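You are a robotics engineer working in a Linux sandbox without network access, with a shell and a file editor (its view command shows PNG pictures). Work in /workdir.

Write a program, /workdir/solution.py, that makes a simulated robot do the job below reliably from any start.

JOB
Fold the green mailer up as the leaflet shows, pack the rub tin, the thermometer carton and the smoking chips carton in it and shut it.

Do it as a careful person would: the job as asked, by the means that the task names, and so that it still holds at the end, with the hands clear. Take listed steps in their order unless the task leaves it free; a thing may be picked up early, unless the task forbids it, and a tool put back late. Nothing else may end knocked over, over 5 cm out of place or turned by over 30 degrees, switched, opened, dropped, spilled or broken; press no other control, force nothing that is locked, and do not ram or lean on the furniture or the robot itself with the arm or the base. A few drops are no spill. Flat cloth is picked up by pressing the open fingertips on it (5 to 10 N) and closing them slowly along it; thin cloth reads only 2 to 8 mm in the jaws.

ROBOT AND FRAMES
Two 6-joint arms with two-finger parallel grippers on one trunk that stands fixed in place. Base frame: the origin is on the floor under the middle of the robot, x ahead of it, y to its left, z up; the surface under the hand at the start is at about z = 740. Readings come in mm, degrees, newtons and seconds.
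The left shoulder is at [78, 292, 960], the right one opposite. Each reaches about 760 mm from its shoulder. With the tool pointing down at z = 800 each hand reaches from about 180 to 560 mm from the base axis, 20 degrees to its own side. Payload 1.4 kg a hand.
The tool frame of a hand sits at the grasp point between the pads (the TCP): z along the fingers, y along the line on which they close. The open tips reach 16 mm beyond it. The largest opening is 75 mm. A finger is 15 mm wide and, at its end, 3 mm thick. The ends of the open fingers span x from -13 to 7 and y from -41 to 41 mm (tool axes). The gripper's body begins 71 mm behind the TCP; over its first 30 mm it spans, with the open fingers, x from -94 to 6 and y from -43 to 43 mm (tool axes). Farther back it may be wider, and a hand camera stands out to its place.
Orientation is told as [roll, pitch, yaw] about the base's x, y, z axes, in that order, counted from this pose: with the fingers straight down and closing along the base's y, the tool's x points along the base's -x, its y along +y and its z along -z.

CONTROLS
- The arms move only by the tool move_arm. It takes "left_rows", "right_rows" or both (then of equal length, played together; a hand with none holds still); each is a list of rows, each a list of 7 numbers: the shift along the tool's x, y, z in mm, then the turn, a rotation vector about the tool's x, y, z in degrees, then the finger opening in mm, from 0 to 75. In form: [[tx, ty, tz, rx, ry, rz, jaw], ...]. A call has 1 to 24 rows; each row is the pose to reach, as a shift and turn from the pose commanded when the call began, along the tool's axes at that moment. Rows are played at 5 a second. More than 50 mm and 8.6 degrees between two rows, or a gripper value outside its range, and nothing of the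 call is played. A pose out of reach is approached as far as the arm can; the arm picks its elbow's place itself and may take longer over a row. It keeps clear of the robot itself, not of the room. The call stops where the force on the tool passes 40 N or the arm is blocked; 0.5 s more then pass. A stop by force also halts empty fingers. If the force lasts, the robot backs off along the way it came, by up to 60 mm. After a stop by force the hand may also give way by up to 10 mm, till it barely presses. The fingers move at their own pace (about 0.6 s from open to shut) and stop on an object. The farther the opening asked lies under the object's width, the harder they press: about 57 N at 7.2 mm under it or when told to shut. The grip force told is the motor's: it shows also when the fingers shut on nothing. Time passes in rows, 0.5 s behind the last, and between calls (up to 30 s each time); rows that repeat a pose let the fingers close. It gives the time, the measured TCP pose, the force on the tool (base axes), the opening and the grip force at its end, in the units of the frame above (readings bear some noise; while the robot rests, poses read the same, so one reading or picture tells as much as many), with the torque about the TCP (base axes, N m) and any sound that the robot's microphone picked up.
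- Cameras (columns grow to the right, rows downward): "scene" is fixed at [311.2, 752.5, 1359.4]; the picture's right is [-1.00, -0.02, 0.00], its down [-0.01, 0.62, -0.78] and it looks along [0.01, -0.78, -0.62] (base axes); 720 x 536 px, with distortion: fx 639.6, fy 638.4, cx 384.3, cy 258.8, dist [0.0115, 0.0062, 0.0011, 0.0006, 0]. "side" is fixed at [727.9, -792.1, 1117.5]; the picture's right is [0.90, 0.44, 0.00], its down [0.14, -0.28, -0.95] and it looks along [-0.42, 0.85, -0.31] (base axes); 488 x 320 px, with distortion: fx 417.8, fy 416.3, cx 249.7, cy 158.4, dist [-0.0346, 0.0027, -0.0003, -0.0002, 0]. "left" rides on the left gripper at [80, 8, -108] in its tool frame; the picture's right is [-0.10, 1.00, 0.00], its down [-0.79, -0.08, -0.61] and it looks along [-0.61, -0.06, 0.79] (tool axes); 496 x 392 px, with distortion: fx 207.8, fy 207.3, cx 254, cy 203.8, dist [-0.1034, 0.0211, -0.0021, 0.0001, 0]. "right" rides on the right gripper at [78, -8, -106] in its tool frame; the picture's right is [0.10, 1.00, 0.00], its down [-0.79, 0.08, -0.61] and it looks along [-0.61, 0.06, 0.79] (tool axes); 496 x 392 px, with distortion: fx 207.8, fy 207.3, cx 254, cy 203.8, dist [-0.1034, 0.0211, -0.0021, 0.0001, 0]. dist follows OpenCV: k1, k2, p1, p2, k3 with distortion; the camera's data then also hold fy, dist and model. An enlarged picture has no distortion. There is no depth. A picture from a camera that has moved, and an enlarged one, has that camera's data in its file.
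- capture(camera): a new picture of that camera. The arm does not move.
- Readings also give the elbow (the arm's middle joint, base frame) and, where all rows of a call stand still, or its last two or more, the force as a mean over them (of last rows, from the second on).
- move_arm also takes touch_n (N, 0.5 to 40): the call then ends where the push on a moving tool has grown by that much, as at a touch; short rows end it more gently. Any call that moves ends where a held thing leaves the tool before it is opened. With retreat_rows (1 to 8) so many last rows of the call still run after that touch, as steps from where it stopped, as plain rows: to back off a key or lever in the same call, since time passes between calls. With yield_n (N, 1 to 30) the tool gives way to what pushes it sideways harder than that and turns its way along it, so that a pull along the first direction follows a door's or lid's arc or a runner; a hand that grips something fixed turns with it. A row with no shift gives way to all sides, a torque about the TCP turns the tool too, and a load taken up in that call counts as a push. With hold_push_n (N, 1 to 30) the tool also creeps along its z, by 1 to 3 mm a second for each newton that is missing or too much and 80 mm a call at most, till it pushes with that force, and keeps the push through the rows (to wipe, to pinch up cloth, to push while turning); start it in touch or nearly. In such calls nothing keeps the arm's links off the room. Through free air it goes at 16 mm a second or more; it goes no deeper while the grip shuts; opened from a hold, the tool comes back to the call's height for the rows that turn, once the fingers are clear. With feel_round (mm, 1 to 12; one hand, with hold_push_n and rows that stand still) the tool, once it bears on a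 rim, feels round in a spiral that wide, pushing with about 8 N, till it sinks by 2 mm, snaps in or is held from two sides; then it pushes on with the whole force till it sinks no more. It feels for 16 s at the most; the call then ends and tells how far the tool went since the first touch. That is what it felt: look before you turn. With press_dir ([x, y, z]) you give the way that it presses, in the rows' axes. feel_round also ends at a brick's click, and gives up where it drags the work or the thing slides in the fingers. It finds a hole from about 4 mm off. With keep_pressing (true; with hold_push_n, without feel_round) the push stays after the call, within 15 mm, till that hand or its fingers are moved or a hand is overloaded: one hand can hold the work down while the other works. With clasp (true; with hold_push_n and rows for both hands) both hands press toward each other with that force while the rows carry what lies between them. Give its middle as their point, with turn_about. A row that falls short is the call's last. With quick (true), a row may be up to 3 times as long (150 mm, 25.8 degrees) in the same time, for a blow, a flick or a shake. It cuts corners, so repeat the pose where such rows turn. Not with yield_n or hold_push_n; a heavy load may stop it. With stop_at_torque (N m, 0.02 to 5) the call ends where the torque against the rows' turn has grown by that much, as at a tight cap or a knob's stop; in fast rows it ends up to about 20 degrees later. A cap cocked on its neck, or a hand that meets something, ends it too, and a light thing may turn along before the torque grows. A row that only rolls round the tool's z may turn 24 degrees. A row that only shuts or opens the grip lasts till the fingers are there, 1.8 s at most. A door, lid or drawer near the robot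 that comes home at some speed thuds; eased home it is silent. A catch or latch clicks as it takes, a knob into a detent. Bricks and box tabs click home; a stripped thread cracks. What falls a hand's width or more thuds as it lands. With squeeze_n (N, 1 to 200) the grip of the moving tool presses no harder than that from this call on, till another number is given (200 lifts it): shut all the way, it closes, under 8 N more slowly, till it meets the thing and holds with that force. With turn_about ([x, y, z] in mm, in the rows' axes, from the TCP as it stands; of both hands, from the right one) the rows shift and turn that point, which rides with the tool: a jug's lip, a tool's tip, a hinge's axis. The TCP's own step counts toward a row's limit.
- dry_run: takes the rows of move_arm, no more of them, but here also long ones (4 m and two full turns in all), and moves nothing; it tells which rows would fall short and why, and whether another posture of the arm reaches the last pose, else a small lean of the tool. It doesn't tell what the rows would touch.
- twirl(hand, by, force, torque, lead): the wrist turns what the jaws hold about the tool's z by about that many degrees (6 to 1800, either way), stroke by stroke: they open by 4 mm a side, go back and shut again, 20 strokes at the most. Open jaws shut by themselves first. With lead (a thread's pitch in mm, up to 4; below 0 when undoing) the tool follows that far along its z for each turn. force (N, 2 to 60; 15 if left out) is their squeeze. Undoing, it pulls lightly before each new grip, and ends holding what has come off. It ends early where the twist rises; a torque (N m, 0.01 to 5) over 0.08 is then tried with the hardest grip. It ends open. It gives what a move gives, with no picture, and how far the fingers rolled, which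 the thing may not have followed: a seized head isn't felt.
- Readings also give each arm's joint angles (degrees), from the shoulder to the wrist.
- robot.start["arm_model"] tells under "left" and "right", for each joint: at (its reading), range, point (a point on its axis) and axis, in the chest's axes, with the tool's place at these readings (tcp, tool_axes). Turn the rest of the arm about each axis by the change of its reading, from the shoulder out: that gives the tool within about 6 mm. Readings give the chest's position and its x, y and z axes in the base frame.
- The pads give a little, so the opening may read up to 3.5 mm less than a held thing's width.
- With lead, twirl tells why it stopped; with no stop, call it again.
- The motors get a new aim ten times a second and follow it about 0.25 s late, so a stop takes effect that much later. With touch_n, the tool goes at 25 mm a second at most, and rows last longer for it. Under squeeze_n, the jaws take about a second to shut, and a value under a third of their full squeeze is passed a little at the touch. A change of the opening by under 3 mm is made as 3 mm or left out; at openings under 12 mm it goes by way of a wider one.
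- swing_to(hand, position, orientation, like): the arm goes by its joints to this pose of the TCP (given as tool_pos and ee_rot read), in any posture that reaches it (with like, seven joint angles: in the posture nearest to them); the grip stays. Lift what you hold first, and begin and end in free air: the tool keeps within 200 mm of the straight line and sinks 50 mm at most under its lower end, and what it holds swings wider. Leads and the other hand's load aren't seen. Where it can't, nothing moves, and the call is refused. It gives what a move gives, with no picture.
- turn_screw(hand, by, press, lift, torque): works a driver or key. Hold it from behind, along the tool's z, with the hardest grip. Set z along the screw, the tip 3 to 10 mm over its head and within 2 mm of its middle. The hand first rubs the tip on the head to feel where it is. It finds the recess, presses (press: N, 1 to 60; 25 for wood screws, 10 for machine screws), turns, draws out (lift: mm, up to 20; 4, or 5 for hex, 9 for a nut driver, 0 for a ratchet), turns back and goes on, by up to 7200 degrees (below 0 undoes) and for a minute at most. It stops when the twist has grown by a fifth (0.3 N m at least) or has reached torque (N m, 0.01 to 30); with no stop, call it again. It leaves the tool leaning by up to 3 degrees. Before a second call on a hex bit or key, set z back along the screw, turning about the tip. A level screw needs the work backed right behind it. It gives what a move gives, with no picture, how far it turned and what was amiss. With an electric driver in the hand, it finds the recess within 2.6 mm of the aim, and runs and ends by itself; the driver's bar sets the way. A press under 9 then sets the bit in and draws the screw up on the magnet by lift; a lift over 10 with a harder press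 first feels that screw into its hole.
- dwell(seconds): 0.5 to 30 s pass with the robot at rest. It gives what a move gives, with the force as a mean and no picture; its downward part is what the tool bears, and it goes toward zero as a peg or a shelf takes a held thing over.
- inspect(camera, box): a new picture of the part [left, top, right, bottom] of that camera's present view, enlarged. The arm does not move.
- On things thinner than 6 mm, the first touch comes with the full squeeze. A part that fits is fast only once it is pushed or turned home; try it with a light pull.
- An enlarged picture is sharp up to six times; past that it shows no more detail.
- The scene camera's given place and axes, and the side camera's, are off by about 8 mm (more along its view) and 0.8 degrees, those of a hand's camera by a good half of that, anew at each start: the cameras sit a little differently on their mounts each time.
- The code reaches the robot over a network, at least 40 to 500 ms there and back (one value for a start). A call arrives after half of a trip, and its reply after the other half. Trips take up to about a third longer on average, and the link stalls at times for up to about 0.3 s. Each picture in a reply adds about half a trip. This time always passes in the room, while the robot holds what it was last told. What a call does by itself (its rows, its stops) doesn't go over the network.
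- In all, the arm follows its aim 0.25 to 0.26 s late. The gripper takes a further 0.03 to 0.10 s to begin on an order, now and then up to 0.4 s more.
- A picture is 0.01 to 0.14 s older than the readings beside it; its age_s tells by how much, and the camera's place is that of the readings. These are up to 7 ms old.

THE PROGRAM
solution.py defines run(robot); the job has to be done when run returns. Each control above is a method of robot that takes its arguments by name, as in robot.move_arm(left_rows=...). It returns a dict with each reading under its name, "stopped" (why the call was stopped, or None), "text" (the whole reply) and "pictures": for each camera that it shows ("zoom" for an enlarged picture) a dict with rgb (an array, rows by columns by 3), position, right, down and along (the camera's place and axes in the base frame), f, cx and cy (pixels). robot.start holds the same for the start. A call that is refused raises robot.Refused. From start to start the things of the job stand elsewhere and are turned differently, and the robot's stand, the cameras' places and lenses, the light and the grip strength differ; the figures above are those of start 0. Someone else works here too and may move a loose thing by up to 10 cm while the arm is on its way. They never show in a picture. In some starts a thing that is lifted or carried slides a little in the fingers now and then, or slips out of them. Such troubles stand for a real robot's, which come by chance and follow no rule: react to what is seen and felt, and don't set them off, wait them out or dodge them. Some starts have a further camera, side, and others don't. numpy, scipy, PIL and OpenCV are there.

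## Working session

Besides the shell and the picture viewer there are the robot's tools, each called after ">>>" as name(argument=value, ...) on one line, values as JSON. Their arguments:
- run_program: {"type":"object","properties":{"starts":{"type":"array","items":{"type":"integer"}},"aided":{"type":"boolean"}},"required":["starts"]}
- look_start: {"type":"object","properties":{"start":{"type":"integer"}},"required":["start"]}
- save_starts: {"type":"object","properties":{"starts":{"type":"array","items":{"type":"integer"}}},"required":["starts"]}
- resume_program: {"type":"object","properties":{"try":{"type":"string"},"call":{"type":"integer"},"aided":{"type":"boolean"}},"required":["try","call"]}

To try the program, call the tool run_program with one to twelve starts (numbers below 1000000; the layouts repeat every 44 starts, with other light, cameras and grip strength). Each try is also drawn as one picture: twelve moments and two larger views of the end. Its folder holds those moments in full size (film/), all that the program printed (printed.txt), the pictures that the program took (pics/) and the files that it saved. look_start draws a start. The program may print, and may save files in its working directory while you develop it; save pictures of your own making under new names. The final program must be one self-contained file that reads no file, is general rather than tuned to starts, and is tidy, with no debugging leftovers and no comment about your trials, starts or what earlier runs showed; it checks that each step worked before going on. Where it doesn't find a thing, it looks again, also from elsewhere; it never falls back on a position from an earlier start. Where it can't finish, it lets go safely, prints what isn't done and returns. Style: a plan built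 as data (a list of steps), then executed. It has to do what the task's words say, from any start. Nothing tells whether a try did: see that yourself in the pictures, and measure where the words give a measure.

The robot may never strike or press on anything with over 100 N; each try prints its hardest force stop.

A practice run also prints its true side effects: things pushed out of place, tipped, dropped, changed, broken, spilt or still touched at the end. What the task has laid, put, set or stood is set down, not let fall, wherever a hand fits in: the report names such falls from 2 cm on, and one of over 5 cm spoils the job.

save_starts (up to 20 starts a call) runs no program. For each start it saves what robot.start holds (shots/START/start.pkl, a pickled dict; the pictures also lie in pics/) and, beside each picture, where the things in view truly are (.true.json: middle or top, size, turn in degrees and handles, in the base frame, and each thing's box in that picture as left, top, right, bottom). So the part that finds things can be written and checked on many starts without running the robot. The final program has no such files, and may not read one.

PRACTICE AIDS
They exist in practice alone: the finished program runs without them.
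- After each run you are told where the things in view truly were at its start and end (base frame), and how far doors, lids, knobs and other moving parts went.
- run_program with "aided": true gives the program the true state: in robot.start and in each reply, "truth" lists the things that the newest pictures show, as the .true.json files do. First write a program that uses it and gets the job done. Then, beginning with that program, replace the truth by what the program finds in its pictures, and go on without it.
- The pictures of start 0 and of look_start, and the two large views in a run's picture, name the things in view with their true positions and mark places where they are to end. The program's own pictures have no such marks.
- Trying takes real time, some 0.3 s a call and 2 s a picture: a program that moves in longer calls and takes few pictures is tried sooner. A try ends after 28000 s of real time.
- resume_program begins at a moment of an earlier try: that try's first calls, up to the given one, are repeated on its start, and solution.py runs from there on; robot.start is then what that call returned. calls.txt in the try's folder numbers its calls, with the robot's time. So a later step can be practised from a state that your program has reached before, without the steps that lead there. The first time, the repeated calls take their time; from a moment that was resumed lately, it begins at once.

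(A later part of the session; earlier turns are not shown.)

View /workdir/v/grid0.png

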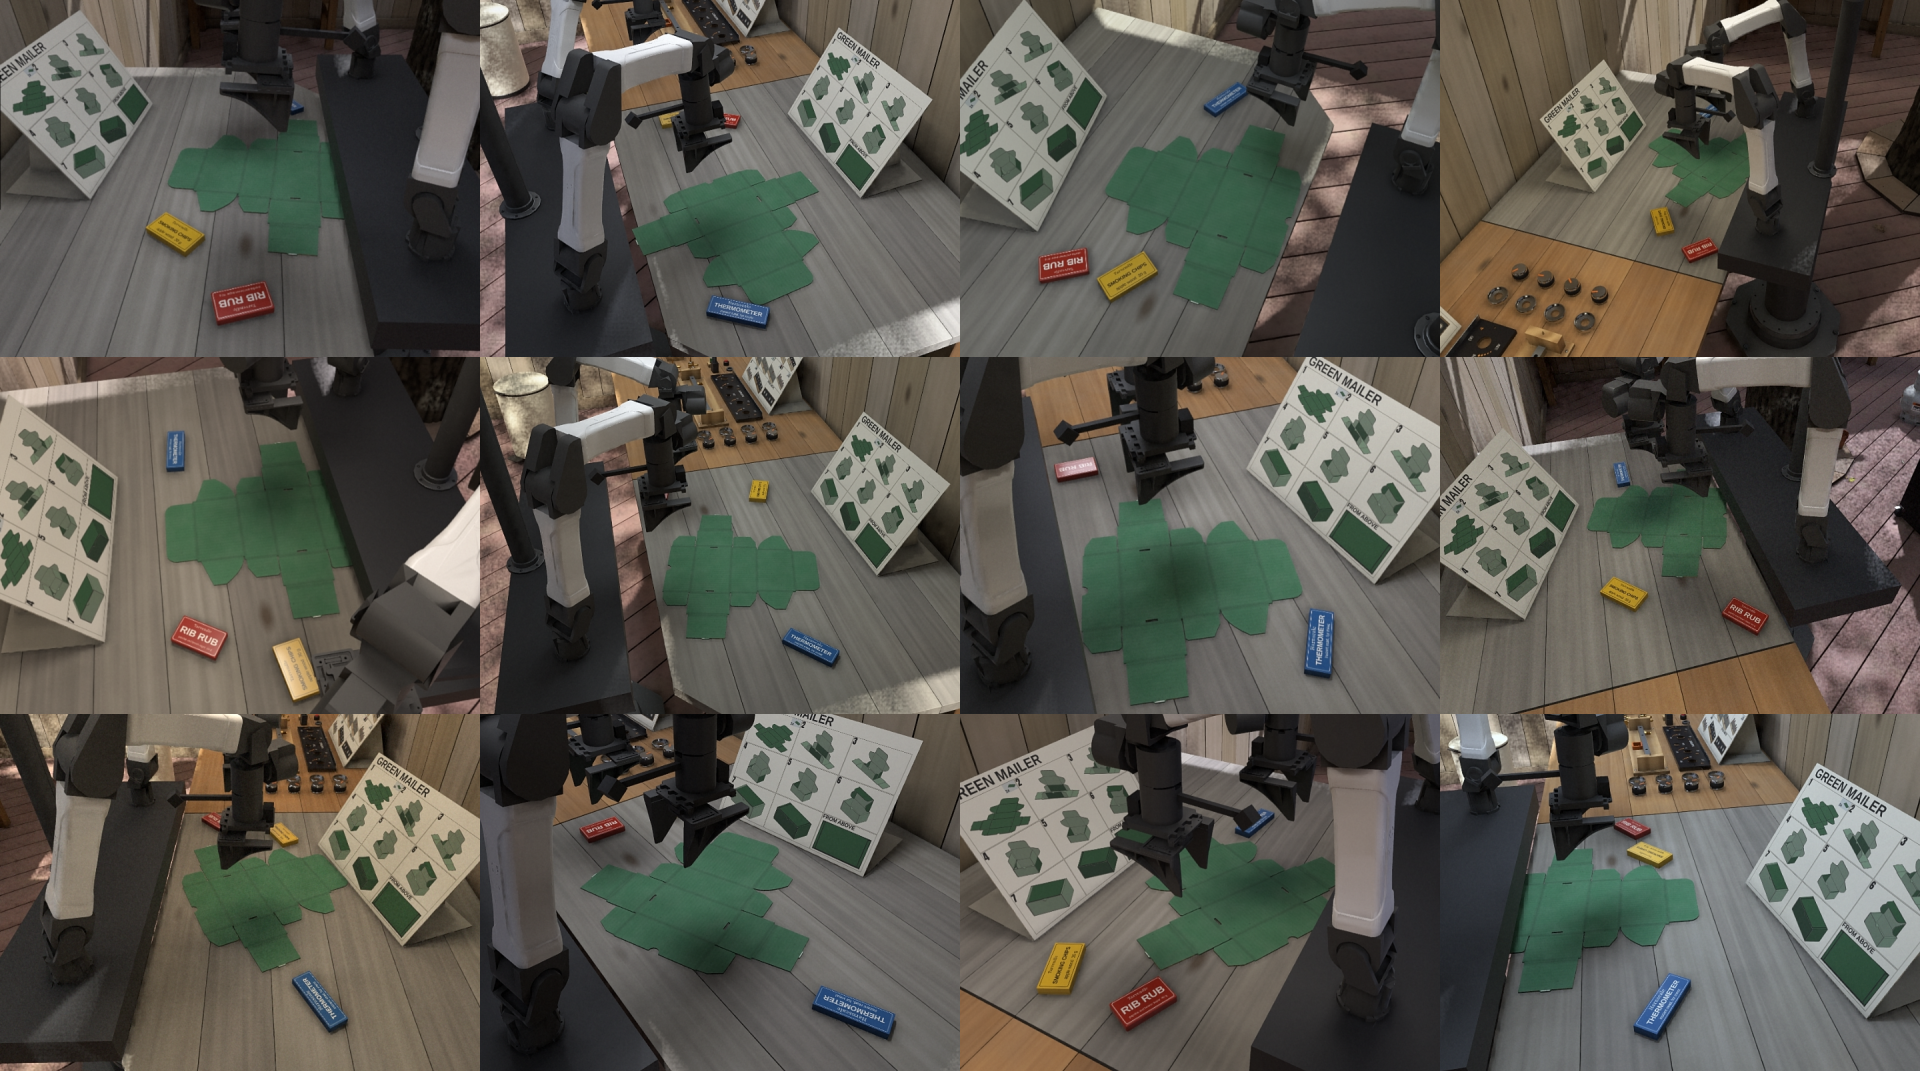

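View /workdir/v/grid1.png

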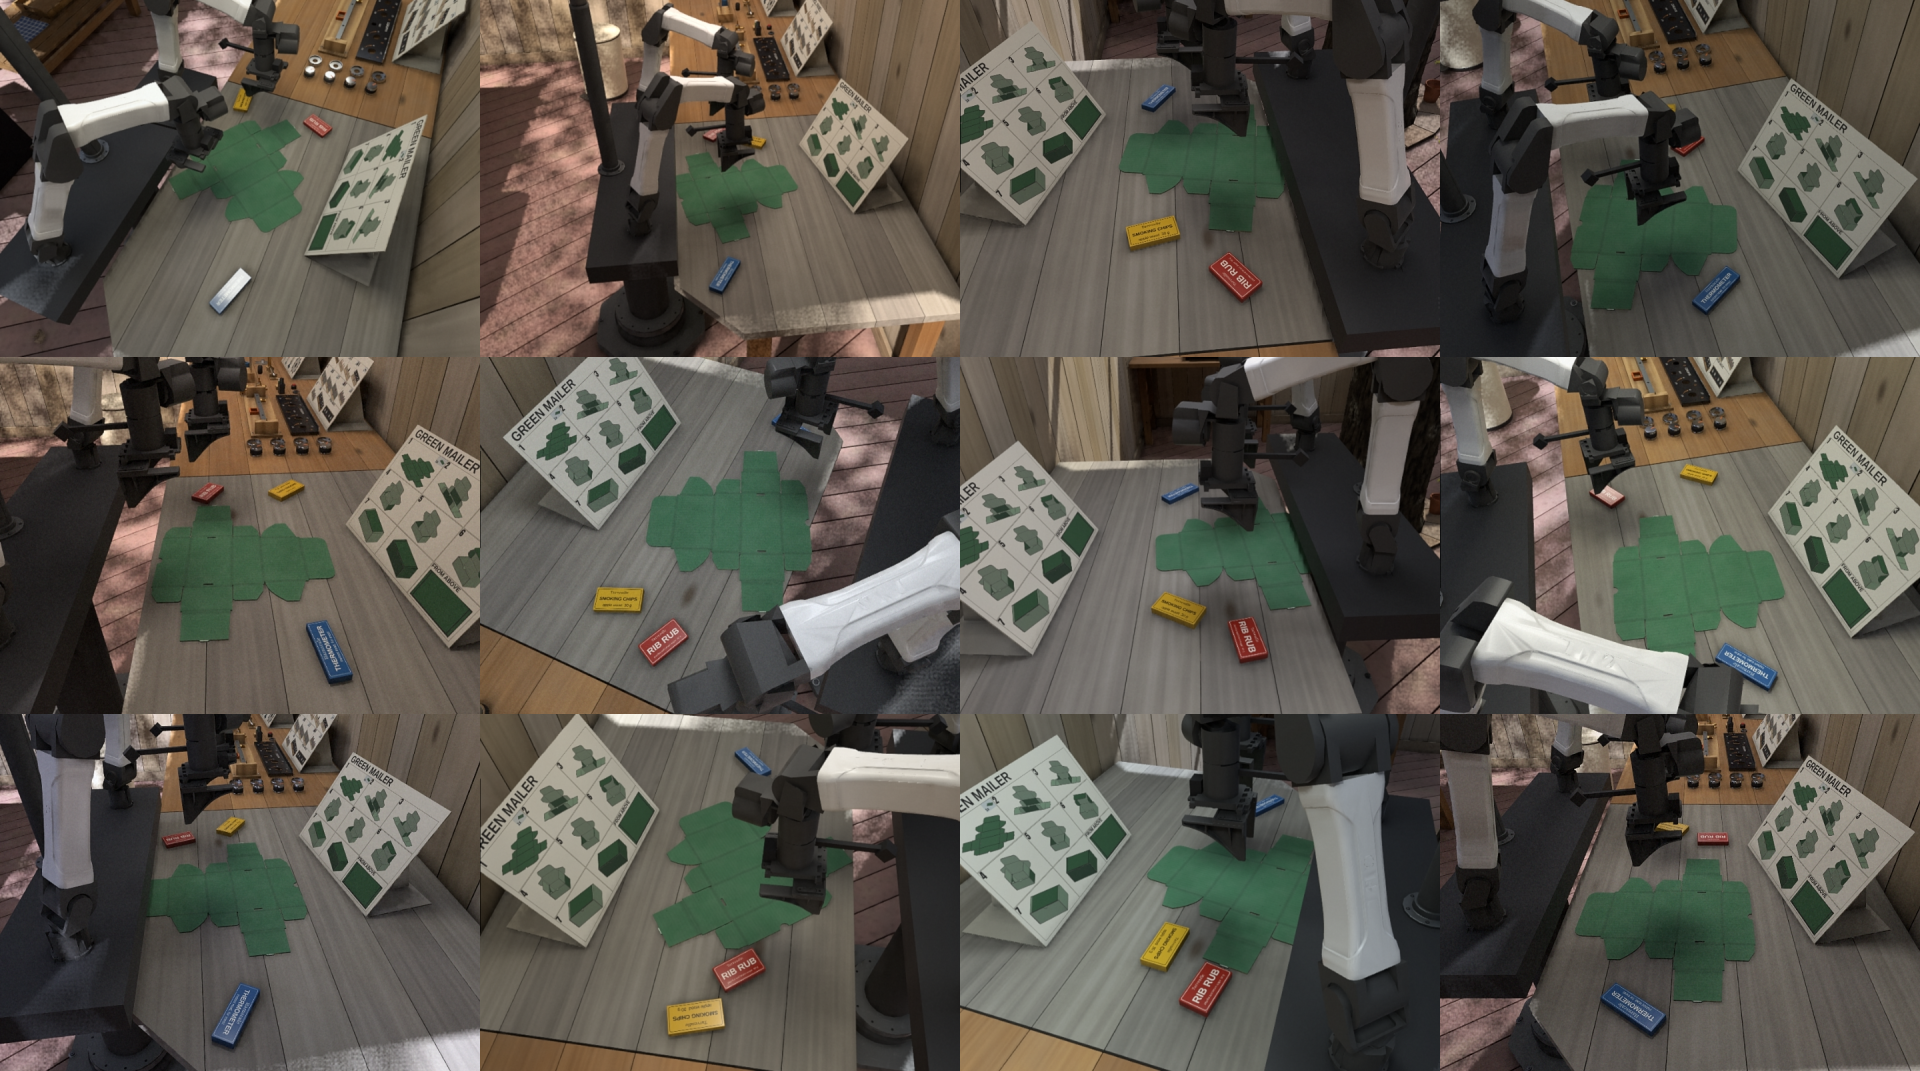

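View /workdir/v/grid2.png

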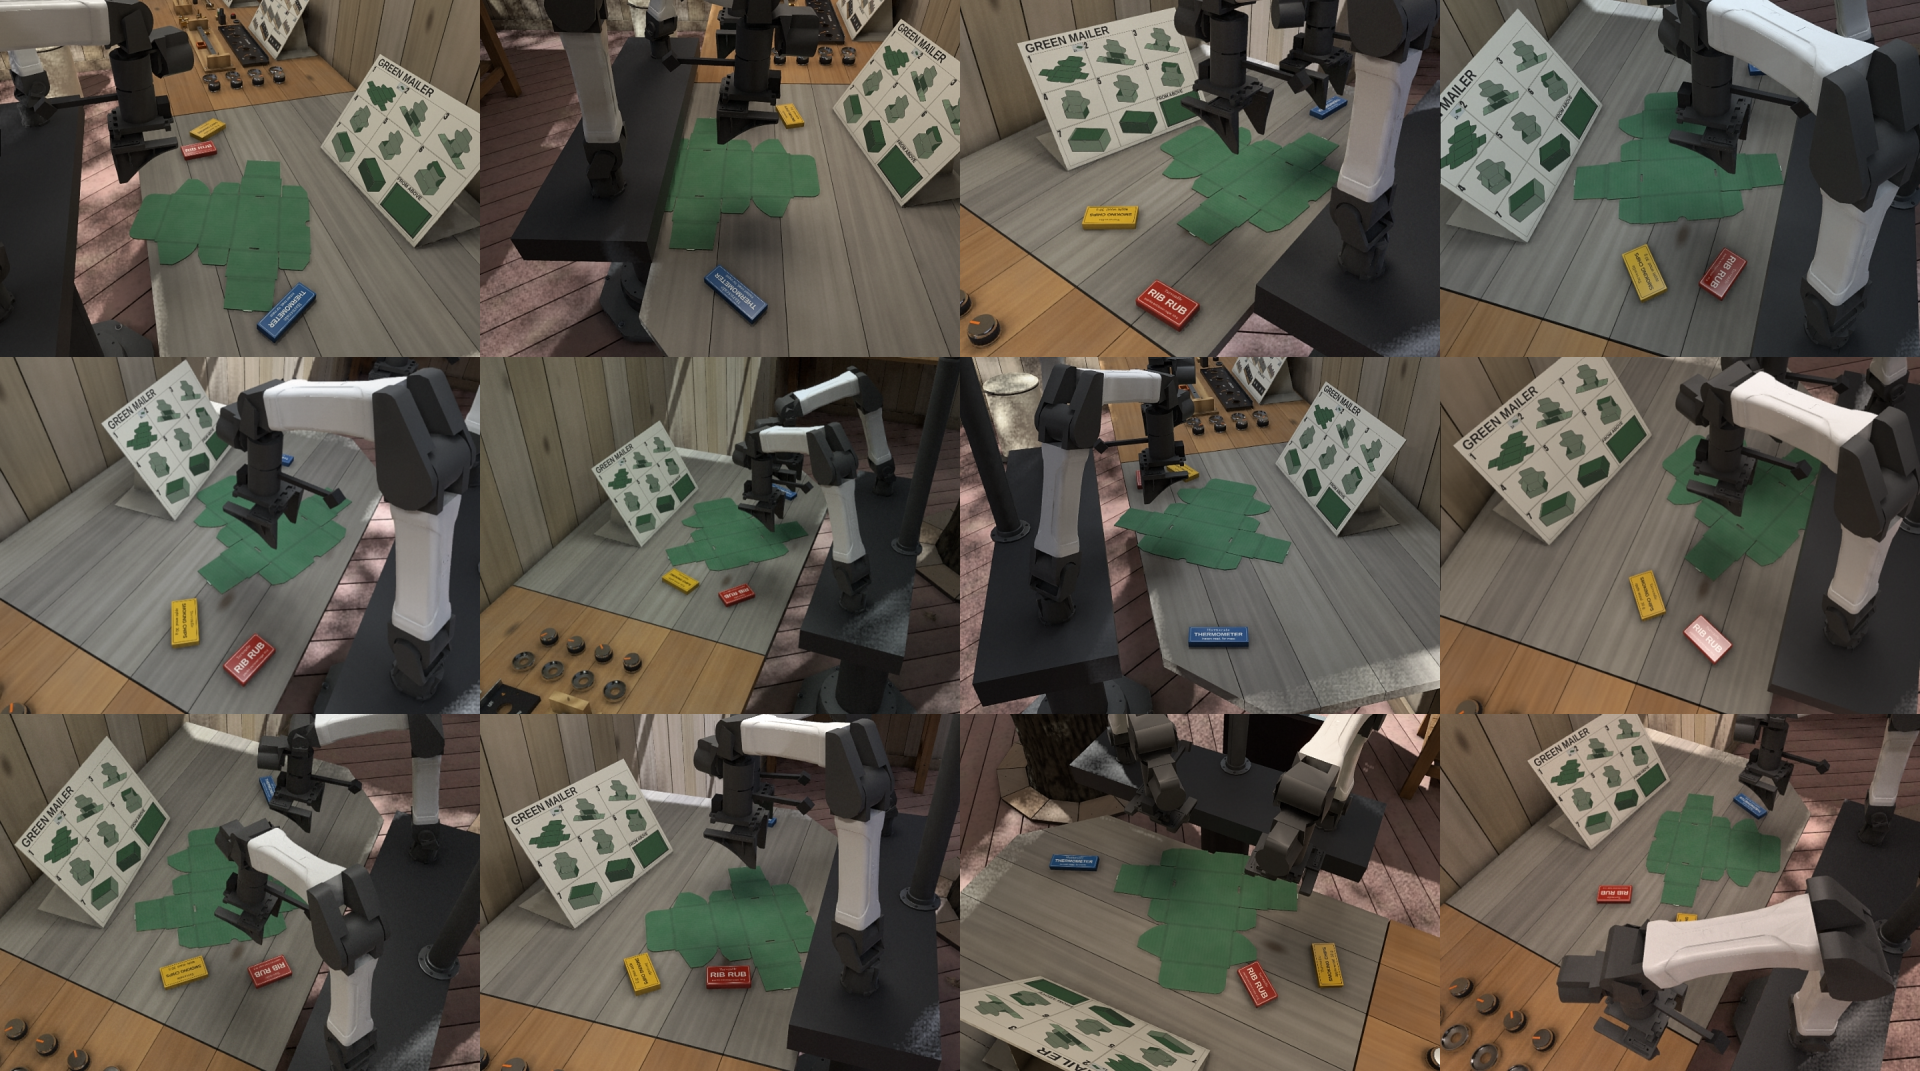

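```bash
cd /workdir; cat > solution.py <<'E'
import numpy as np
def run(robot):
    print(robot.start.keys())
    print([a for a in dir(robot) if not a.startswith('__')])
    p = robot.start['pictures']['scene']
    for box in [(70,10,400,270),(70,30,200,140),(160,20,290,130),(240,10,370,120),(80,90,210,200),(170,80,300,190),(250,60,380,170),(90,150,220,260),(180,140,310,250)]:
        r = robot.inspect(camera='scene', box=list(box))
        print(r['text'][:200], r['pictures']['zoom']['rgb'].shape)
E
```

```text
(no output)
```

>>> run_program(starts=[26], aided=true)

```text
start 26: the program ran to its end; ended at 1 s after 9 calls; force stops 0; side effects: none; picture: runs/004_start26/film.png
truly, at the start (base frame, mm): green mailer middle [360.0, 74.0, 741.0], turned -95.0 degrees; rub tin middle [304.0, 475.0, 748.0], turned -178.0 degrees; green mailer inside top [364.0, 73.0, 743.0], turned -95.0 degrees; thermometer carton middle [400.0, -317.0, 748.0], turned 82.0 degrees; smoking chips carton middle [541.0, 381.0, 748.0], turned 38.0 degrees; green mailer right front ear middle [265.0, -31.0, 741.0], turned to -0.0 degrees (shut 90.0, open 0.0); green mailer right outer wall middle [349.0, -55.0, 741.0], turned to -0.0 degrees (shut 90.0, open 0.0); green mailer front wall middle [274.0, 81.0, 741.0], turned to 0.0 degrees (shut 90.0, open 0.0); green mailer right wall top middle [345.0, -94.0, 741.0], turned to -0.0 degrees (shut 90.0, open 0.0); green mailer left front ear middle [285.0, 194.0, 741.0], turned to -0.0 degrees (shut 90.0, open 0.0); green mailer right inner wall middle [342.0, -131.0, 741.0], turned to -0.0 degrees (shut 90.0, open 0.0); green mailer left wall top middle [376.0, 241.0, 741.0], turned to -0.0 degrees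 (shut 90.0, open 0.0); green mailer left inner wall middle [379.0, 279.0, 741.0], turned to -0.0 degrees (shut 90.0, open 0.0); green mailer left outer wall middle [372.0, 202.0, 741.0], turned to -0.0 degrees (shut 90.0, open 0.0); green mailer right back ear middle [435.0, -46.0, 741.0], turned to 0.0 degrees (shut 90.0, open 0.0); green mailer back wall middle [447.0, 66.0, 741.0], turned to -0.0 degrees (shut 90.0, open 0.0)
truly, at the end (base frame, mm): green mailer middle [360.0, 74.0, 741.0], turned -95.0 degrees; rub tin middle [304.0, 475.0, 748.0], turned -178.0 degrees; green mailer inside top [364.0, 73.0, 743.0], turned -95.0 degrees; thermometer carton middle [400.0, -317.0, 748.0], turned 82.0 degrees; smoking chips carton middle [541.0, 381.0, 748.0], turned 38.0 degrees; green mailer right front ear middle [265.0, -31.0, 741.0], turned to -0.0 degrees (shut 90.0, open 0.0); green mailer right outer wall middle [349.0, -55.0, 741.0], turned to -0.0 degrees (shut 90.0, open 0.0); green mailer front wall middle [274.0, 81.0, 741.0], turned to 0.0 degrees (shut 90.0, open 0.0); green mailer right wall top middle [345.0, -94.0, 741.0], turned to -0.0 degrees (shut 90.0, open 0.0); green mailer left front ear middle [285.0, 194.0, 741.0], turned to -0.0 degrees (shut 90.0, open 0.0); green mailer right inner wall middle [342.0, -131.0, 741.0], turned to -0.0 degrees (shut 90.0, open 0.0); green mailer left wall top middle [376.0, 241.0, 741.0], turned to -0.0 degrees (shut 90.0, open 0.0); green mailer left inner wall middle [379.0, 279.0, 741.0], turned to -0.0 degrees (shut 90.0, open 0.0); green mailer left outer wall middle [372.0, 202.0, 741.0], turned to -0.0 degrees (shut 90.0, open 0.0); green mailer right back ear middle [435.0, -46.0, 741.0],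 turned to 0.0 degrees (shut 90.0, open 0.0); green mailer back wall middle [447.0, 66.0, 741.0], turned to -0.0 degrees (shut 90.0, open 0.0)
truly, parts that move: green mailer right front ear turns from 90 (shut) to 0 (open) degrees: -0 at the start, -0 to -0 on the way, -0 at the end; green mailer right outer wall turns from 90 (shut) to 0 (open) degrees: -0 at the start, -0 to -0 on the way, -0 at the end; green mailer front wall turns from 90 (shut) to 0 (open) degrees: 0 at the start, 0 to 0 on the way, 0 at the end; green mailer right wall top turns from 90 (shut) to 0 (open) degrees: -0 at the start, -0 to -0 on the way, -0 at the end; green mailer left front ear turns from 90 (shut) to 0 (open) degrees: -0 at the start, -0 to -0 on the way, -0 at the end; green mailer right inner wall turns from 90 (shut) to 0 (open) degrees: -0 at the start, -0 to -0 on the way, -0 at the end; green mailer left wall top turns from 90 (shut) to 0 (open) degrees: -0 at the start, -0 to -0 on the way, -0 at the end; green mailer left inner wall turns from 90 (shut) to 0 (open) degrees: -0 at the start, -0 to -0 on the way, -0 at the end
dict_keys(['stopped', 'text', 'time', 'left_tool_pos', 'left_ee_rot', 'left_wrist_force', 'left_ft_torque', 'left_width', 'left_gripper_force', 'left_joint angles', 'left_elbow', 'right_tool_pos', 'right_ee_rot', 'right_wrist_force', 'right_ft_torque', 'right_width', 'right_gripper_force', 'right_joint angles', 'right_elbow', 'chest position', 'chest axes', 'truth', 'pictures', 'arm_model'])
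['Refused', '_answer', '_n', 'start']
2.07 times; it has an f, cx and cy of its own (540, 720, 3)
4.90 times; it has an f, cx and cy of its own (540, 720, 3)
4.90 times; it has an f, cx and cy of its own (540, 720, 3)
4.90 times; it has an f, cx and cy of its own (540, 720, 3)
4.90 times; it has an f, cx and cy of its own (540, 720, 3)
4.90 times; it has an f, cx and cy of its own (540, 720, 3)
4.90 times; it has an f, cx and cy of its own (540, 720, 3)
4.90 times; it has an f, cx and cy of its own (540, 720, 3)
4.90 times; it has an f, cx and cy of its own (540, 720, 3)
```

```bash
cd /workdir; ls runs runs/*/ runs/*/pics
```

```text
runs:
004_start26

runs/004_start26/:
calls.txt
film
film.png
pics
printed.txt
solution.py

runs/004_start26/pics:
000_left.json
000_left.png
000_right.json
000_right.png
000_scene.json
000_scene.png
000_side.json
000_side.png
001_zoom.json
001_zoom.png
002_zoom.json
002_zoom.png
003_zoom.json
003_zoom.png
004_zoom.json
004_zoom.png
005_zoom.json
005_zoom.png
006_zoom.json
006_zoom.png
007_zoom.json
007_zoom.png
008_zoom.json
008_zoom.png
009_zoom.json
009_zoom.png
```

```bash
cd /workdir; cat > grid.py <<'E'
import sys, numpy as np
from PIL import Image, ImageDraw
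def grid(files, out, cols=3, w=None, label=True):
    ims=[Image.open(f).convert('RGB') for f in files]
    if w: ims=[i.resize((w,int(i.height*w/i.width)),Image.LANCZOS) for i in ims]
    W=max(i.width for i in ims); H=max(i.height for i in ims)
    rows=(len(ims)+cols-1)//cols
    g=Image.new('RGB',(W*cols,H*rows))
    for k,i in enumerate(ims):
        if label: ImageDraw.Draw(i).text((3,3),files[k].split('/')[-1],fill=(255,255,0))
        g.paste(i,((k%cols)*W,(k//cols)*H))
    g.save(out)
if __name__=='__main__':
    grid(sys.argv[4:],sys.argv[1],int(sys.argv[2]),int(sys.argv[3]) or None)
E
python3 grid.py v/a.png 3 640 runs/004_start26/pics/00[1-9]_zoom.png
```

```text
(no output)
```

View /workdir/v/a.png

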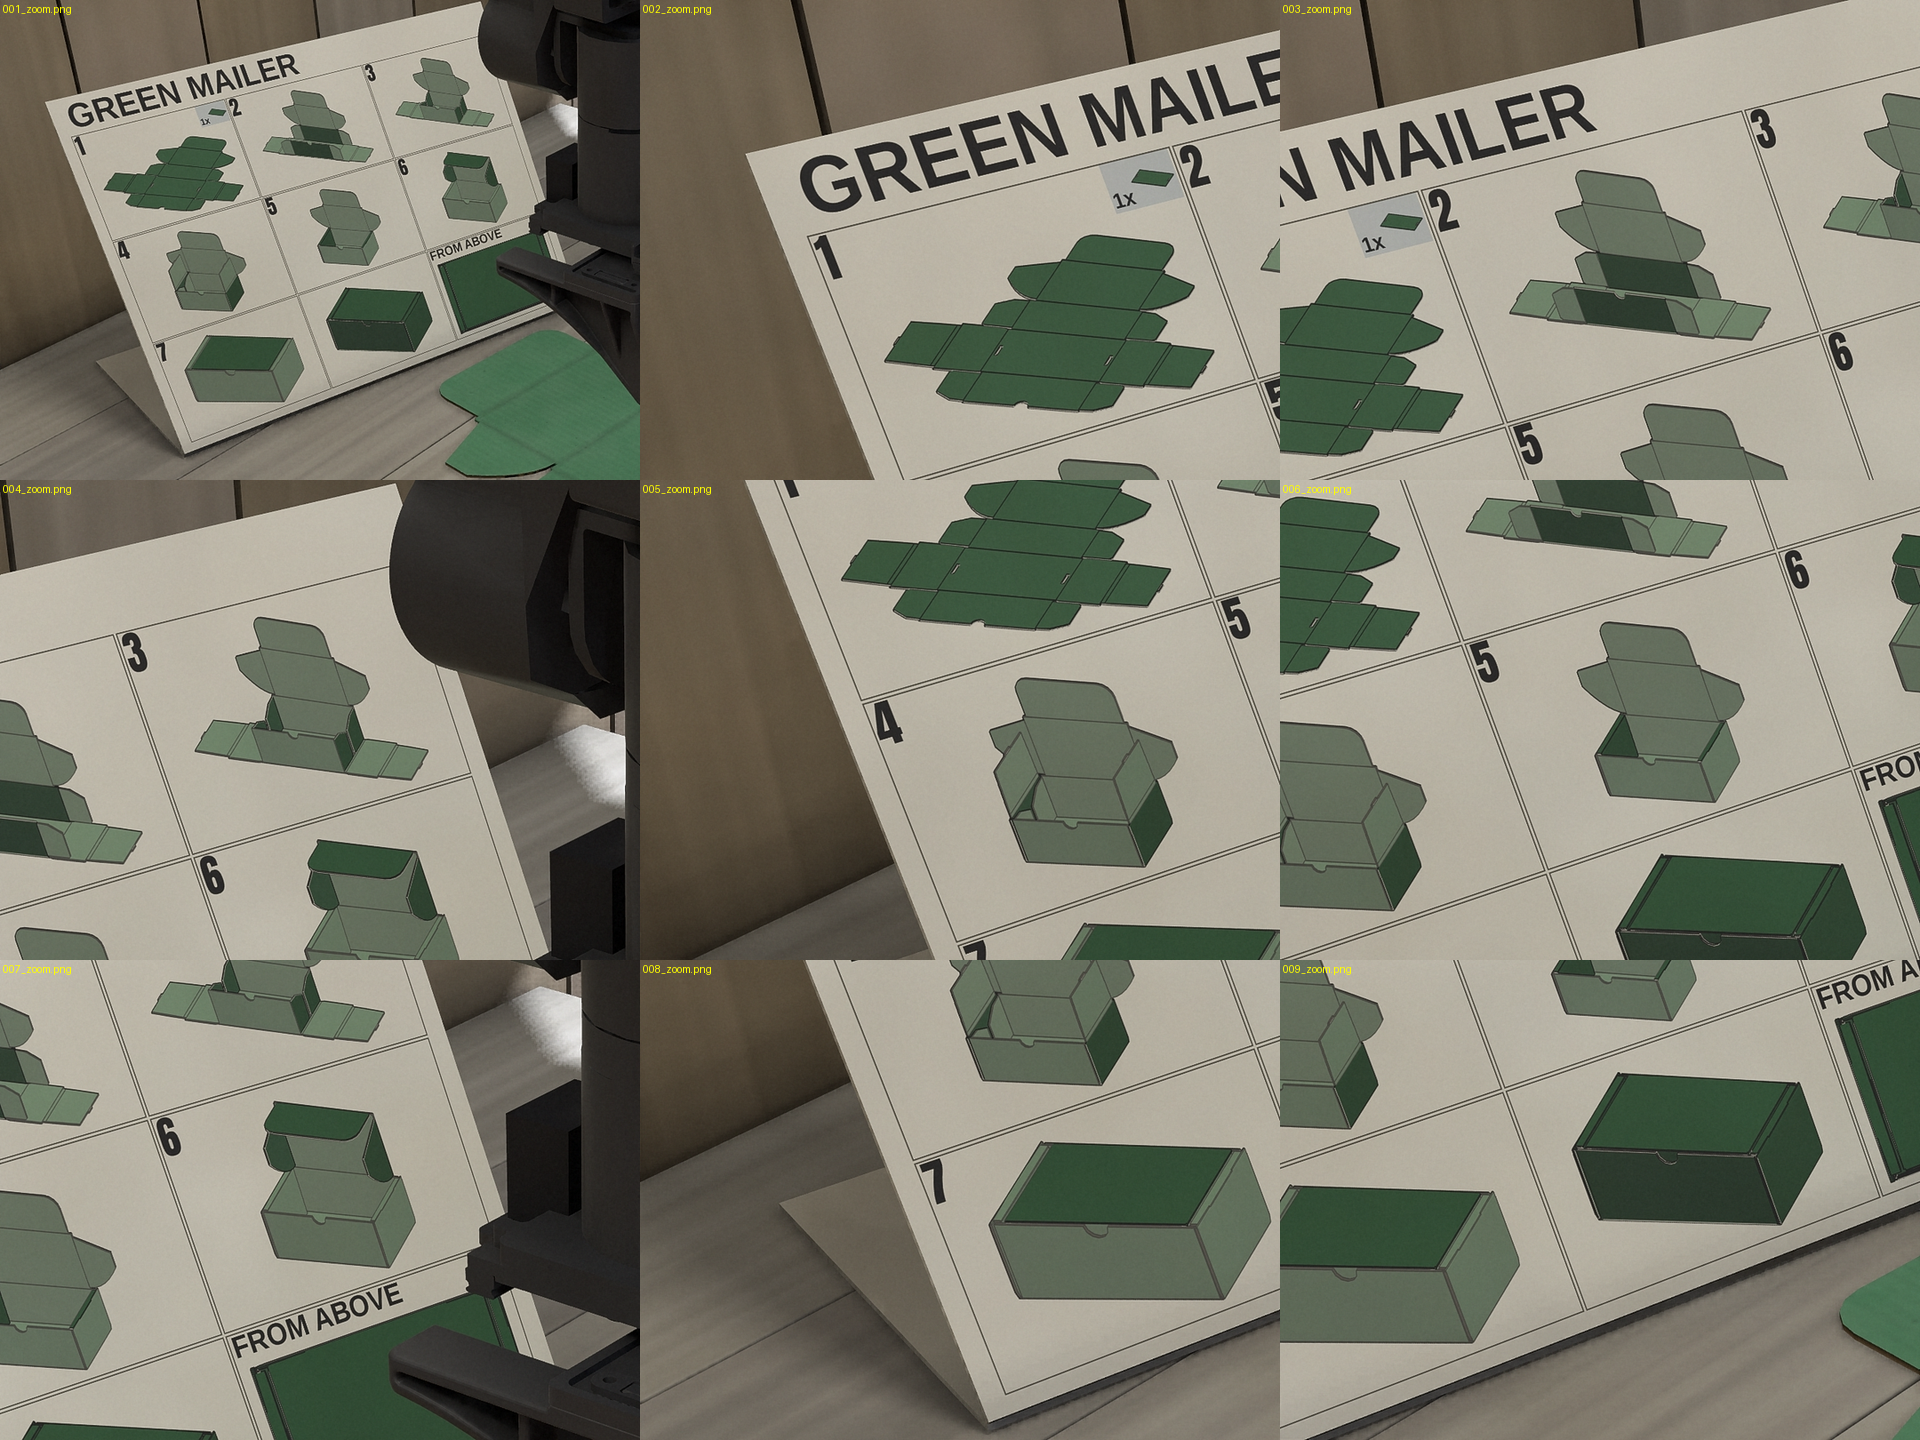

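```bash
cd /workdir; python3 -c "import mujoco; print(mujoco.__version__)"; cat > tmp2.py <<'E'
import pickle, json, glob, numpy as np, collections
acc=collections.defaultdict(lambda: collections.defaultdict(list))
for s in range(48):
    th={}
    for f in glob.glob(f'shots/{s}/pics/*.true.json'):
        for t in json.load(open(f))['things']: th[t['name']]=t
    m=th['green mailer']; c=np.array(m['centre'])
    # precise yaw from the inner walls
    a=np.array(th['green mailer left inner wall']['centre'])-np.array(th['green mailer right inner wall']['centre']) if 'green mailer left inner wall' in th and 'green mailer right inner wall' in th else None
    yaw=np.radians(m['yaw']) if a is None else np.arctan2(-a[1],-a[0])
    R=np.array([[np.cos(yaw),-np.sin(yaw),0],[np.sin(yaw),np.cos(yaw),0],[0,0,1]])
    c[2]=740
    for n,t in th.items():
        if 'mailer' not in n: continue
        for k in ['centre','pivot','top']:
            if k in t: acc[n][k].append(R.T@(np.array(t[k])-c))
        if 'handles' in t: acc[n]['handle'].append(R.T@(np.array(t['handles'][0])-c))
        if 'axis' in t: acc[n]['axis'].append(R.T@np.array(t['axis'])); acc[n]['so'].append(t['shut_open'])
    if s>=40:
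        print(s,[ (th[n]['centre'],th[n]['yaw']) for n in ['green mailer','rub tin','thermometer carton','smoking chips carton']])
for n in sorted(acc):
    print(n, {k:(np.round(np.mean(v,0),1).tolist()) for k,v in acc[n].items()}, len(list(acc[n].values())[0]))
E
python3 tmp2.py; cat runs/004_start26/calls.txt
```

```text
3.10.0
40 [([295.0, -52.0, 741.0], -71.0), ([358.0, 272.0, 748.0], 148.0), ([339.0, -403.0, 748.0], -13.0), ([562.0, 216.0, 748.0], -128.0)]
41 [([397.0, -29.0, 741.0], -113.0), ([361.0, 362.0, 748.0], 136.0), ([469.0, -393.0, 748.0], 137.0), ([480.0, 288.0, 748.0], 80.0)]
42 [([370.0, 84.0, 741.0], -69.0), ([405.0, 456.0, 748.0], 137.0), ([439.0, -332.0, 748.0], -8.0), ([560.0, 301.0, 748.0], 44.0)]
43 [([275.0, 15.0, 741.0], -118.0), ([223.0, 328.0, 748.0], 130.0), ([379.0, -288.0, 748.0], -85.0), ([442.0, 333.0, 748.0], 3.0)]
44 [([237.0, -20.0, 741.0], -95.0), ([345.0, 331.0, 748.0], 16.0), ([254.0, -349.0, 748.0], 124.0), ([482.0, 179.0, 748.0], 145.0)]
45 [([424.0, -62.0, 741.0], -173.0), ([533.0, 311.0, 748.0], -34.0), ([345.0, -357.0, 748.0], -34.0), ([398.0, 368.0, 748.0], -2.0)]
46 [([379.0, -186.0, 741.0], -87.0), ([635.0, 91.0, 748.0], 36.0), ([522.0, -478.0, 748.0], -112.0), ([507.0, 61.0, 748.0], -121.0)]
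47 [([305.0, -57.0, 741.0], -110.0), ([243.0, 347.0, 748.0], 46.0), ([449.0, -352.0, 748.0], -106.0), ([393.0, 271.0, 748.0], -56.0)]
green mailer {'centre': [0.0, 0.0, 1.0]} 48
green mailer back wall {'centre': [-0.1, 87.0, 1.0], 'pivot': [-0.1, 51.4, 1.0], 'axis': [1.0, -0.0, 0.0], 'so': [90.0, 0.0]} 42
green mailer front wall {'centre': [0.0, -86.7, 1.0], 'pivot': [-0.0, -51.5, 1.0], 'axis': [-1.0, 0.0, 0.0], 'so': [90.0, 0.0]} 35
green mailer inside {'top': [0.0, 3.9, 3.0]} 48
green mailer left back ear {'centre': [-112.7, 85.5, 1.0], 'pivot': [-90.1, 87.8, 1.0], 'handle': [-129.4, 81.8, 1.0], 'axis': [0.0, 1.0, 0.0], 'so': [90.0, 0.0]} 28
green mailer left front ear {'centre': [-112.7, -85.7, 1.0], 'pivot': [-89.9, -87.9, 1.0], 'handle': [-129.5, -81.9, 1.0], 'axis': [0.0, 1.0, 0.0], 'so': [90.0, 0.0]} 30
green mailer left inner wall {'centre': [-205.7, -0.0, 1.0], 'pivot': [-171.2, 0.0, 1.0], 'handle': [-233.2, -0.1, 1.0], 'axis': [0.0, 1.0, 0.0], 'so': [90.0, 0.0]} 32
green mailer left lid wing {'centre': [-108.3, 171.4, 1.0], 'pivot': [-82.2, 170.6, 1.0], 'handle': [-136.2, 180.6, 1.0], 'axis': [0.0, 1.0, 0.0], 'so': [90.0, 0.0]} 13
green mailer left outer wall {'centre': [-129.1, -0.1, 1.0], 'pivot': [-93.4, -0.0, 1.0], 'axis': [0.0, 1.0, 0.0], 'so': [90.0, 0.0]} 42
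green mailer left wall top {'centre': [-167.8, 0.0, 1.0], 'pivot': [-164.4, 0.0, 1.0], 'axis': [0.0, 1.0, 0.0], 'so': [90.0, 0.0]} 35
green mailer lid {'centre': [-0.2, 172.5, 1.0], 'pivot': [-0.2, 122.5, 1.0], 'axis': [1.0, -0.0, 0.0], 'so': [90.0, 0.0]} 20
green mailer right back ear {'centre': [112.6, 85.5, 1.0], 'pivot': [89.9, 87.7, 1.0], 'handle': [129.5, 81.7, 1.0], 'axis': [-0.0, -1.0, 0.0], 'so': [90.0, 0.0]} 43
green mailer right front ear {'centre': [112.7, -85.6, 1.0], 'pivot': [89.8, -87.9, 1.0], 'handle': [129.3, -81.9, 1.0], 'axis': [-0.0, -1.0, 0.0], 'so': [90.0, 0.0]} 39
green mailer right inner wall {'centre': [205.6, 0.0, 1.0], 'pivot': [171.1, -0.0, 1.0], 'handle': [233.3, -0.1, 1.0], 'axis': [-0.0, -1.0, 0.0], 'so': [90.0, 0.0]} 40
green mailer right lid wing {'centre': [107.9, 171.6, 1.0], 'pivot': [81.7, 170.7, 1.0], 'handle': [135.8, 180.7, 1.0], 'axis': [-0.0, -1.0, 0.0], 'so': [90.0, 0.0]} 26
green mailer right outer wall {'centre': [128.9, 0.0, 1.0], 'pivot': [93.2, -0.1, 1.0], 'axis': [-0.0, -1.0, 0.0], 'so': [90.0, 0.0]} 44
green mailer right wall top {'centre': [167.8, 0.0, 1.0], 'pivot': [164.2, -0.1, 1.0], 'axis': [-0.0, -1.0, 0.0], 'so': [90.0, 0.0]} 44
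green mailer tuck flap {'centre': [-0.7, 254.1, 1.0], 'pivot': [-0.6, 222.2, 1.0], 'handle': [-0.5, 278.4, 1.0], 'axis': [1.0, 0.0, 0.0], 'so': [90.0, 0.0]} 7
1 0.1 s inspect
2 0.2 s inspect
3 0.4 s inspect
4 0.5 s inspect
5 0.7 s inspect
6 0.8 s inspect
7 0.9 s inspect
8 1.1 s inspect
9 1.3 s inspect
```

```bash
cd /workdir
cat > solution.py <<'E'
import numpy as np
def run(robot):
    for box in [(220,260,530,430),(230,270,350,360),(230,340,350,430),(330,260,450,350),(330,340,450,430),(410,280,530,370),(410,330,530,420),(280,225,400,315),(270,370,390,460),(200,60,400,260)]:
        r = robot.inspect(camera='scene', box=list(box))
E
python3 -c "
import pickle
from PIL import Image
d=pickle.load(open('shots/19/start.pkl','rb'));Image.fromarray(d['pictures']['scene']['rgb']).save('v/a.png')
d=pickle.load(open('shots/6/start.pkl','rb'));Image.fromarray(d['pictures']['scene']['rgb']).save('v/b.png')"
```

```text
(no output)
```

View /workdir/v/b.png

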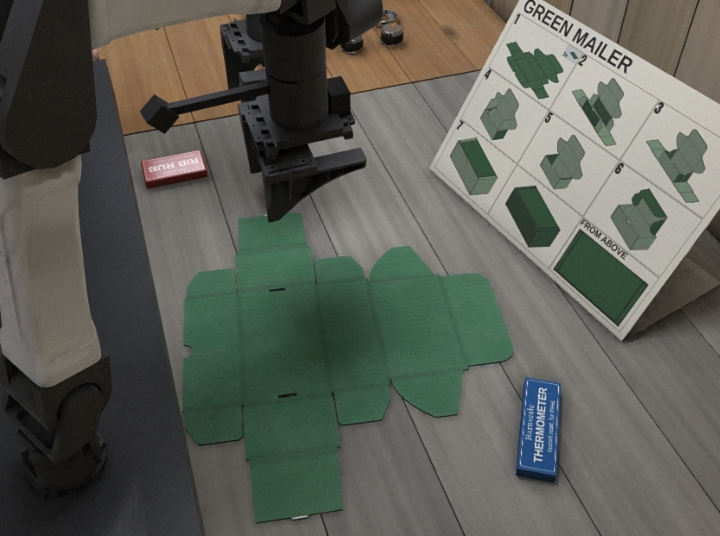

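```bash
cd /workdir; cat > solution.py <<'E'
import numpy as np, pickle
from scipy.spatial.transform import Rotation as Rot
R0=np.diag([-1.,1,-1])
def run(robot):
    for box in [(170,200,530,530),(170,200,350,335),(170,320,350,455),(200,400,380,535),(340,230,520,365),(340,310,520,445),(130,20,400,230),(220,100,380,230)]:
        r = robot.inspect(camera='scene', box=list(box))
    print(robot.start['text'])
    r=robot.move_arm(right_rows=[[0,0,0,0,0,0,0]]*3)
    print(r['text']); print(r.keys(), r['pictures'].keys())
    robot.inspect(camera='scene', box=[130,20,400,230])
    r=robot.move_arm(right_rows=[[0,0,20*k,0,0,15*k,0] for k in range(1,7)])
    print(r['text'])
    robot.capture(camera='scene')
    robot.inspect(camera='scene', box=[150,80,450,340])
    r=robot.move_arm(right_rows=[[0,0,0,0,0,0,75]]*3)
    print(r['text'])
    robot.inspect(camera='scene', box=[150,80,450,340])
    r=robot.dry_run(right_rows=[[0,0,0,0,30,0,75],[0,0,0,0,60,0,75],[0,0,0,0,90,0,75],[0,0,0,0,120,0,75]])
    print(r['text'], r.keys())
    r=robot.dwell(seconds=1)
    print(r['text'])
E
```

```text
(no output)
```

>>> run_program(starts=[6], aided=true)

```text
start 6: the program crashed; ended at 5 s after 11 calls; force stops 0; side effects: none; picture: runs/005_start6/film.png
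truly, at the start (base frame, mm): green mailer middle [299.0, -128.0, 741.0], turned -100.0 degrees; rub tin middle [225.0, 258.0, 748.0], turned 180.0 degrees; green mailer inside top [303.0, -129.0, 743.0], turned -100.0 degrees; thermometer carton middle [543.0, -355.0, 748.0], turned 59.0 degrees; smoking chips carton middle [447.0, 323.0, 748.0], turned -173.0 degrees; green mailer left inner wall middle [335.0, 74.0, 741.0], turned to -0.0 degrees (shut 90.0, open 0.0); green mailer left wall top middle [328.0, 37.0, 741.0], turned to -0.0 degrees (shut 90.0, open 0.0); green mailer left outer wall middle [322.0, -1.0, 741.0], turned to -0.0 degrees (shut 90.0, open 0.0); green mailer left front ear middle [235.0, -2.0, 741.0], turned to -0.0 degrees (shut 90.0, open 0.0); green mailer back wall middle [385.0, -144.0, 741.0], turned to -0.0 degrees (shut 90.0, open 0.0); green mailer front wall middle [214.0, -113.0, 741.0], turned to 0.0 degrees (shut 90.0, open 0.0); green mailer left back ear middle [403.0, -32.0, 741.0], turned to 0.0 degrees (shut 90.0, open 0.0); green mailer right outer wall middle [276.0, -255.0, 741.0], turned to -0.0 degrees (shut 90.0, open 0.0); green mailer right back ear middle [363.0, -254.0, 741.0], turned to 0.0 degrees (shut 90.0, open 0.0); green mailer right front ear middle [195.0, -224.0, 741.0], turned to -0.0 degrees (shut 90.0, open 0.0); green mailer lid middle [469.0, -159.0, 741.0], turned to -0.0 degrees (shut 90.0, open 0.0)
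truly, at the end (base frame, mm): green mailer middle [299.0, -128.0, 741.0], turned -100.0 degrees; rub tin middle [225.0, 258.0, 748.0], turned 180.0 degrees; green mailer inside top [303.0, -129.0, 743.0], turned -100.0 degrees; thermometer carton middle [543.0, -355.0, 748.0], turned 59.0 degrees; smoking chips carton middle [447.0, 323.0, 748.0], turned -173.0 degrees; green mailer left inner wall middle [335.0, 74.0, 741.0], turned to -0.0 degrees (shut 90.0, open 0.0); green mailer left wall top middle [328.0, 37.0, 741.0], turned to -0.0 degrees (shut 90.0, open 0.0); green mailer left outer wall middle [322.0, -1.0, 741.0], turned to -0.0 degrees (shut 90.0, open 0.0); green mailer left front ear middle [235.0, -2.0, 741.0], turned to -0.0 degrees (shut 90.0, open 0.0); green mailer back wall middle [385.0, -144.0, 741.0], turned to -0.0 degrees (shut 90.0, open 0.0); green mailer front wall middle [214.0, -113.0, 741.0], turned to 0.0 degrees (shut 90.0, open 0.0); green mailer left back ear middle [403.0, -32.0, 741.0], turned to 0.0 degrees (shut 90.0, open 0.0); green mailer right outer wall middle [276.0, -255.0, 741.0], turned to -0.0 degrees (shut 90.0, open 0.0); green mailer right back ear middle [363.0, -254.0, 741.0], turned to 0.0 degrees (shut 90.0, open 0.0); green mailer right front ear middle [195.0, -224.0, 741.0], turned to -0.0 degrees (shut 90.0, open 0.0); green mailer lid middle [469.0, -159.0, 741.0], turned to -0.0 degrees (shut 90.0, open 0.0)
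truly, parts that move: green mailer left inner wall turns from 90 (shut) to 0 (open) degrees: -0 at the start, -0 to -0 on the way, -0 at the end; green mailer left wall top turns from 90 (shut) to 0 (open) degrees: -0 at the start, -0 to -0 on the way, -0 at the end; green mailer left outer wall turns from 90 (shut) to 0 (open) degrees: -0 at the start, -0 to -0 on the way, -0 at the end; green mailer left front ear turns from 90 (shut) to 0 (open) degrees: -0 at the start, -0 to -0 on the way, -0 at the end; green mailer back wall turns from 90 (shut) to 0 (open) degrees: -0 at the start, -0 to -0 on the way, -0 at the end; green mailer front wall turns from 90 (shut) to 0 (open) degrees: 0 at the start, 0 to 0 on the way, 0 at the end; green mailer left back ear turns from 90 (shut) to 0 (open) degrees: 0 at the start, 0 to 0 on the way, 0 at the end; green mailer right outer wall turns from 90 (shut) to 0 (open) degrees: -0 at the start, -0 to -0 on the way, -0 at the end
.5, -0.2, 0.2]
left_ft_torque: [0.03, 0.03, 0.0]
left_width: 74.9
left_gripper_force: 0.0
left_joint angles: [33.2, 19.8, 0.0, 87.7, 72.2, 89.7, 33.2]
left_elbow: [151.0, 240.1, 1207.9]
right_tool_pos: [306.3, -127.4, 985.1]
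right_ee_rot: [-0.6, 0.6, 0.3]
right_wrist_force: [0.1, -0.1, -0.3]
right_ft_torque: [0.02, -0.02, 0.03]
right_width: 74.9
right_gripper_force: 0.1
right_joint angles: [30.9, 15.3, 0.0, 86.1, 79.4, 90.3, 30.6]
right_elbow: [136.9, -254.0, 1214.9]
chest position: [-0.0, -0.1, 960.1]
chest axes: [[1.0, -0.0002, 0.0], [0.0002, 1.0, 0.0], [0.0, 0.0, 1.0]]
time: 4.5
left_tool_pos: [318.8, 100.6, 951.9]
left_ee_rot: [-0.5, -0.2, 0.0]
left_wrist_force: [-0.4, -1.0, -0.5]
left_mean force: [-0.5, 0.28, -0.05]
left_ft_torque: [-0.01, 0.0, -0.01]
left_width: 74.9
left_gripper_force: 0.1
left_joint angles: [33.2, 19.8, 0.0, 87.7, 72.2, 89.7, 33.2]
left_elbow: [151.0, 240.1, 1207.9]
right_tool_pos: [306.4, -127.4, 985.1]
right_ee_rot: [-0.6, 0.6, 0.3]
right_wrist_force: [-1.3, -0.3, -0.4]
right_mean force: [0.34, 0.08, -0.09]
right_ft_torque: [-0.02, -0.01, -0.01]
right_width: 0.0
right_gripper_force: 42.8
right_joint angles: [30.9, 15.3, 0.0, 86.1, 79.4, 90.3, 30.6]
right_elbow: [136.9, -254.0, 1214.9]
right joints allow a turn about the tool's z of: [90.0, -160.0]
chest position: [-0.0, -0.1, 960.1]
chest axes: [[1.0, 0.0, 0.0], [0.0, 1.0, 0.0], [0.0, 0.0, 1.0]]
dict_keys(['stopped', 'text', 'time', 'left_tool_pos', 'left_ee_rot', 'left_wrist_force', 'left_mean force', 'left_ft_torque', 'left_width', 'left_gripper_force', 'left_joint angles', 'left_elbow', 'right_tool_pos', 'right_ee_rot', 'right_wrist_force', 'right_mean force', 'right_ft_torque', 'right_width', 'right_gripper_force', 'right_joint angles', 'right_elbow', "right joints allow a turn about the tool's z of", 'chest position', 'chest axes', 'truth', 'pictures']) dict_keys([])
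Traceback (most recent call last):
  File "solution.py", line 11, in run
    r=robot.move_arm(right_rows=[[0,0,20*k,0,0,15*k,0] for k in range(1,7)])
Refused: row 1 steps farther than a row can; nothing moved
```

```bash
cd /workdir; ls runs/005_start6/pics; python3 grid.py v/a.png 3 640 runs/005_start6/pics/0*_zoom.png
```

```text
000_left.json
000_left.png
000_right.json
000_right.png
000_scene.json
000_scene.png
000_side.json
000_side.png
001_zoom.json
001_zoom.png
002_zoom.json
002_zoom.png
003_zoom.json
003_zoom.png
004_zoom.json
004_zoom.png
005_zoom.json
005_zoom.png
006_zoom.json
006_zoom.png
007_zoom.json
007_zoom.png
008_zoom.json
008_zoom.png
010_zoom.json
010_zoom.png
```

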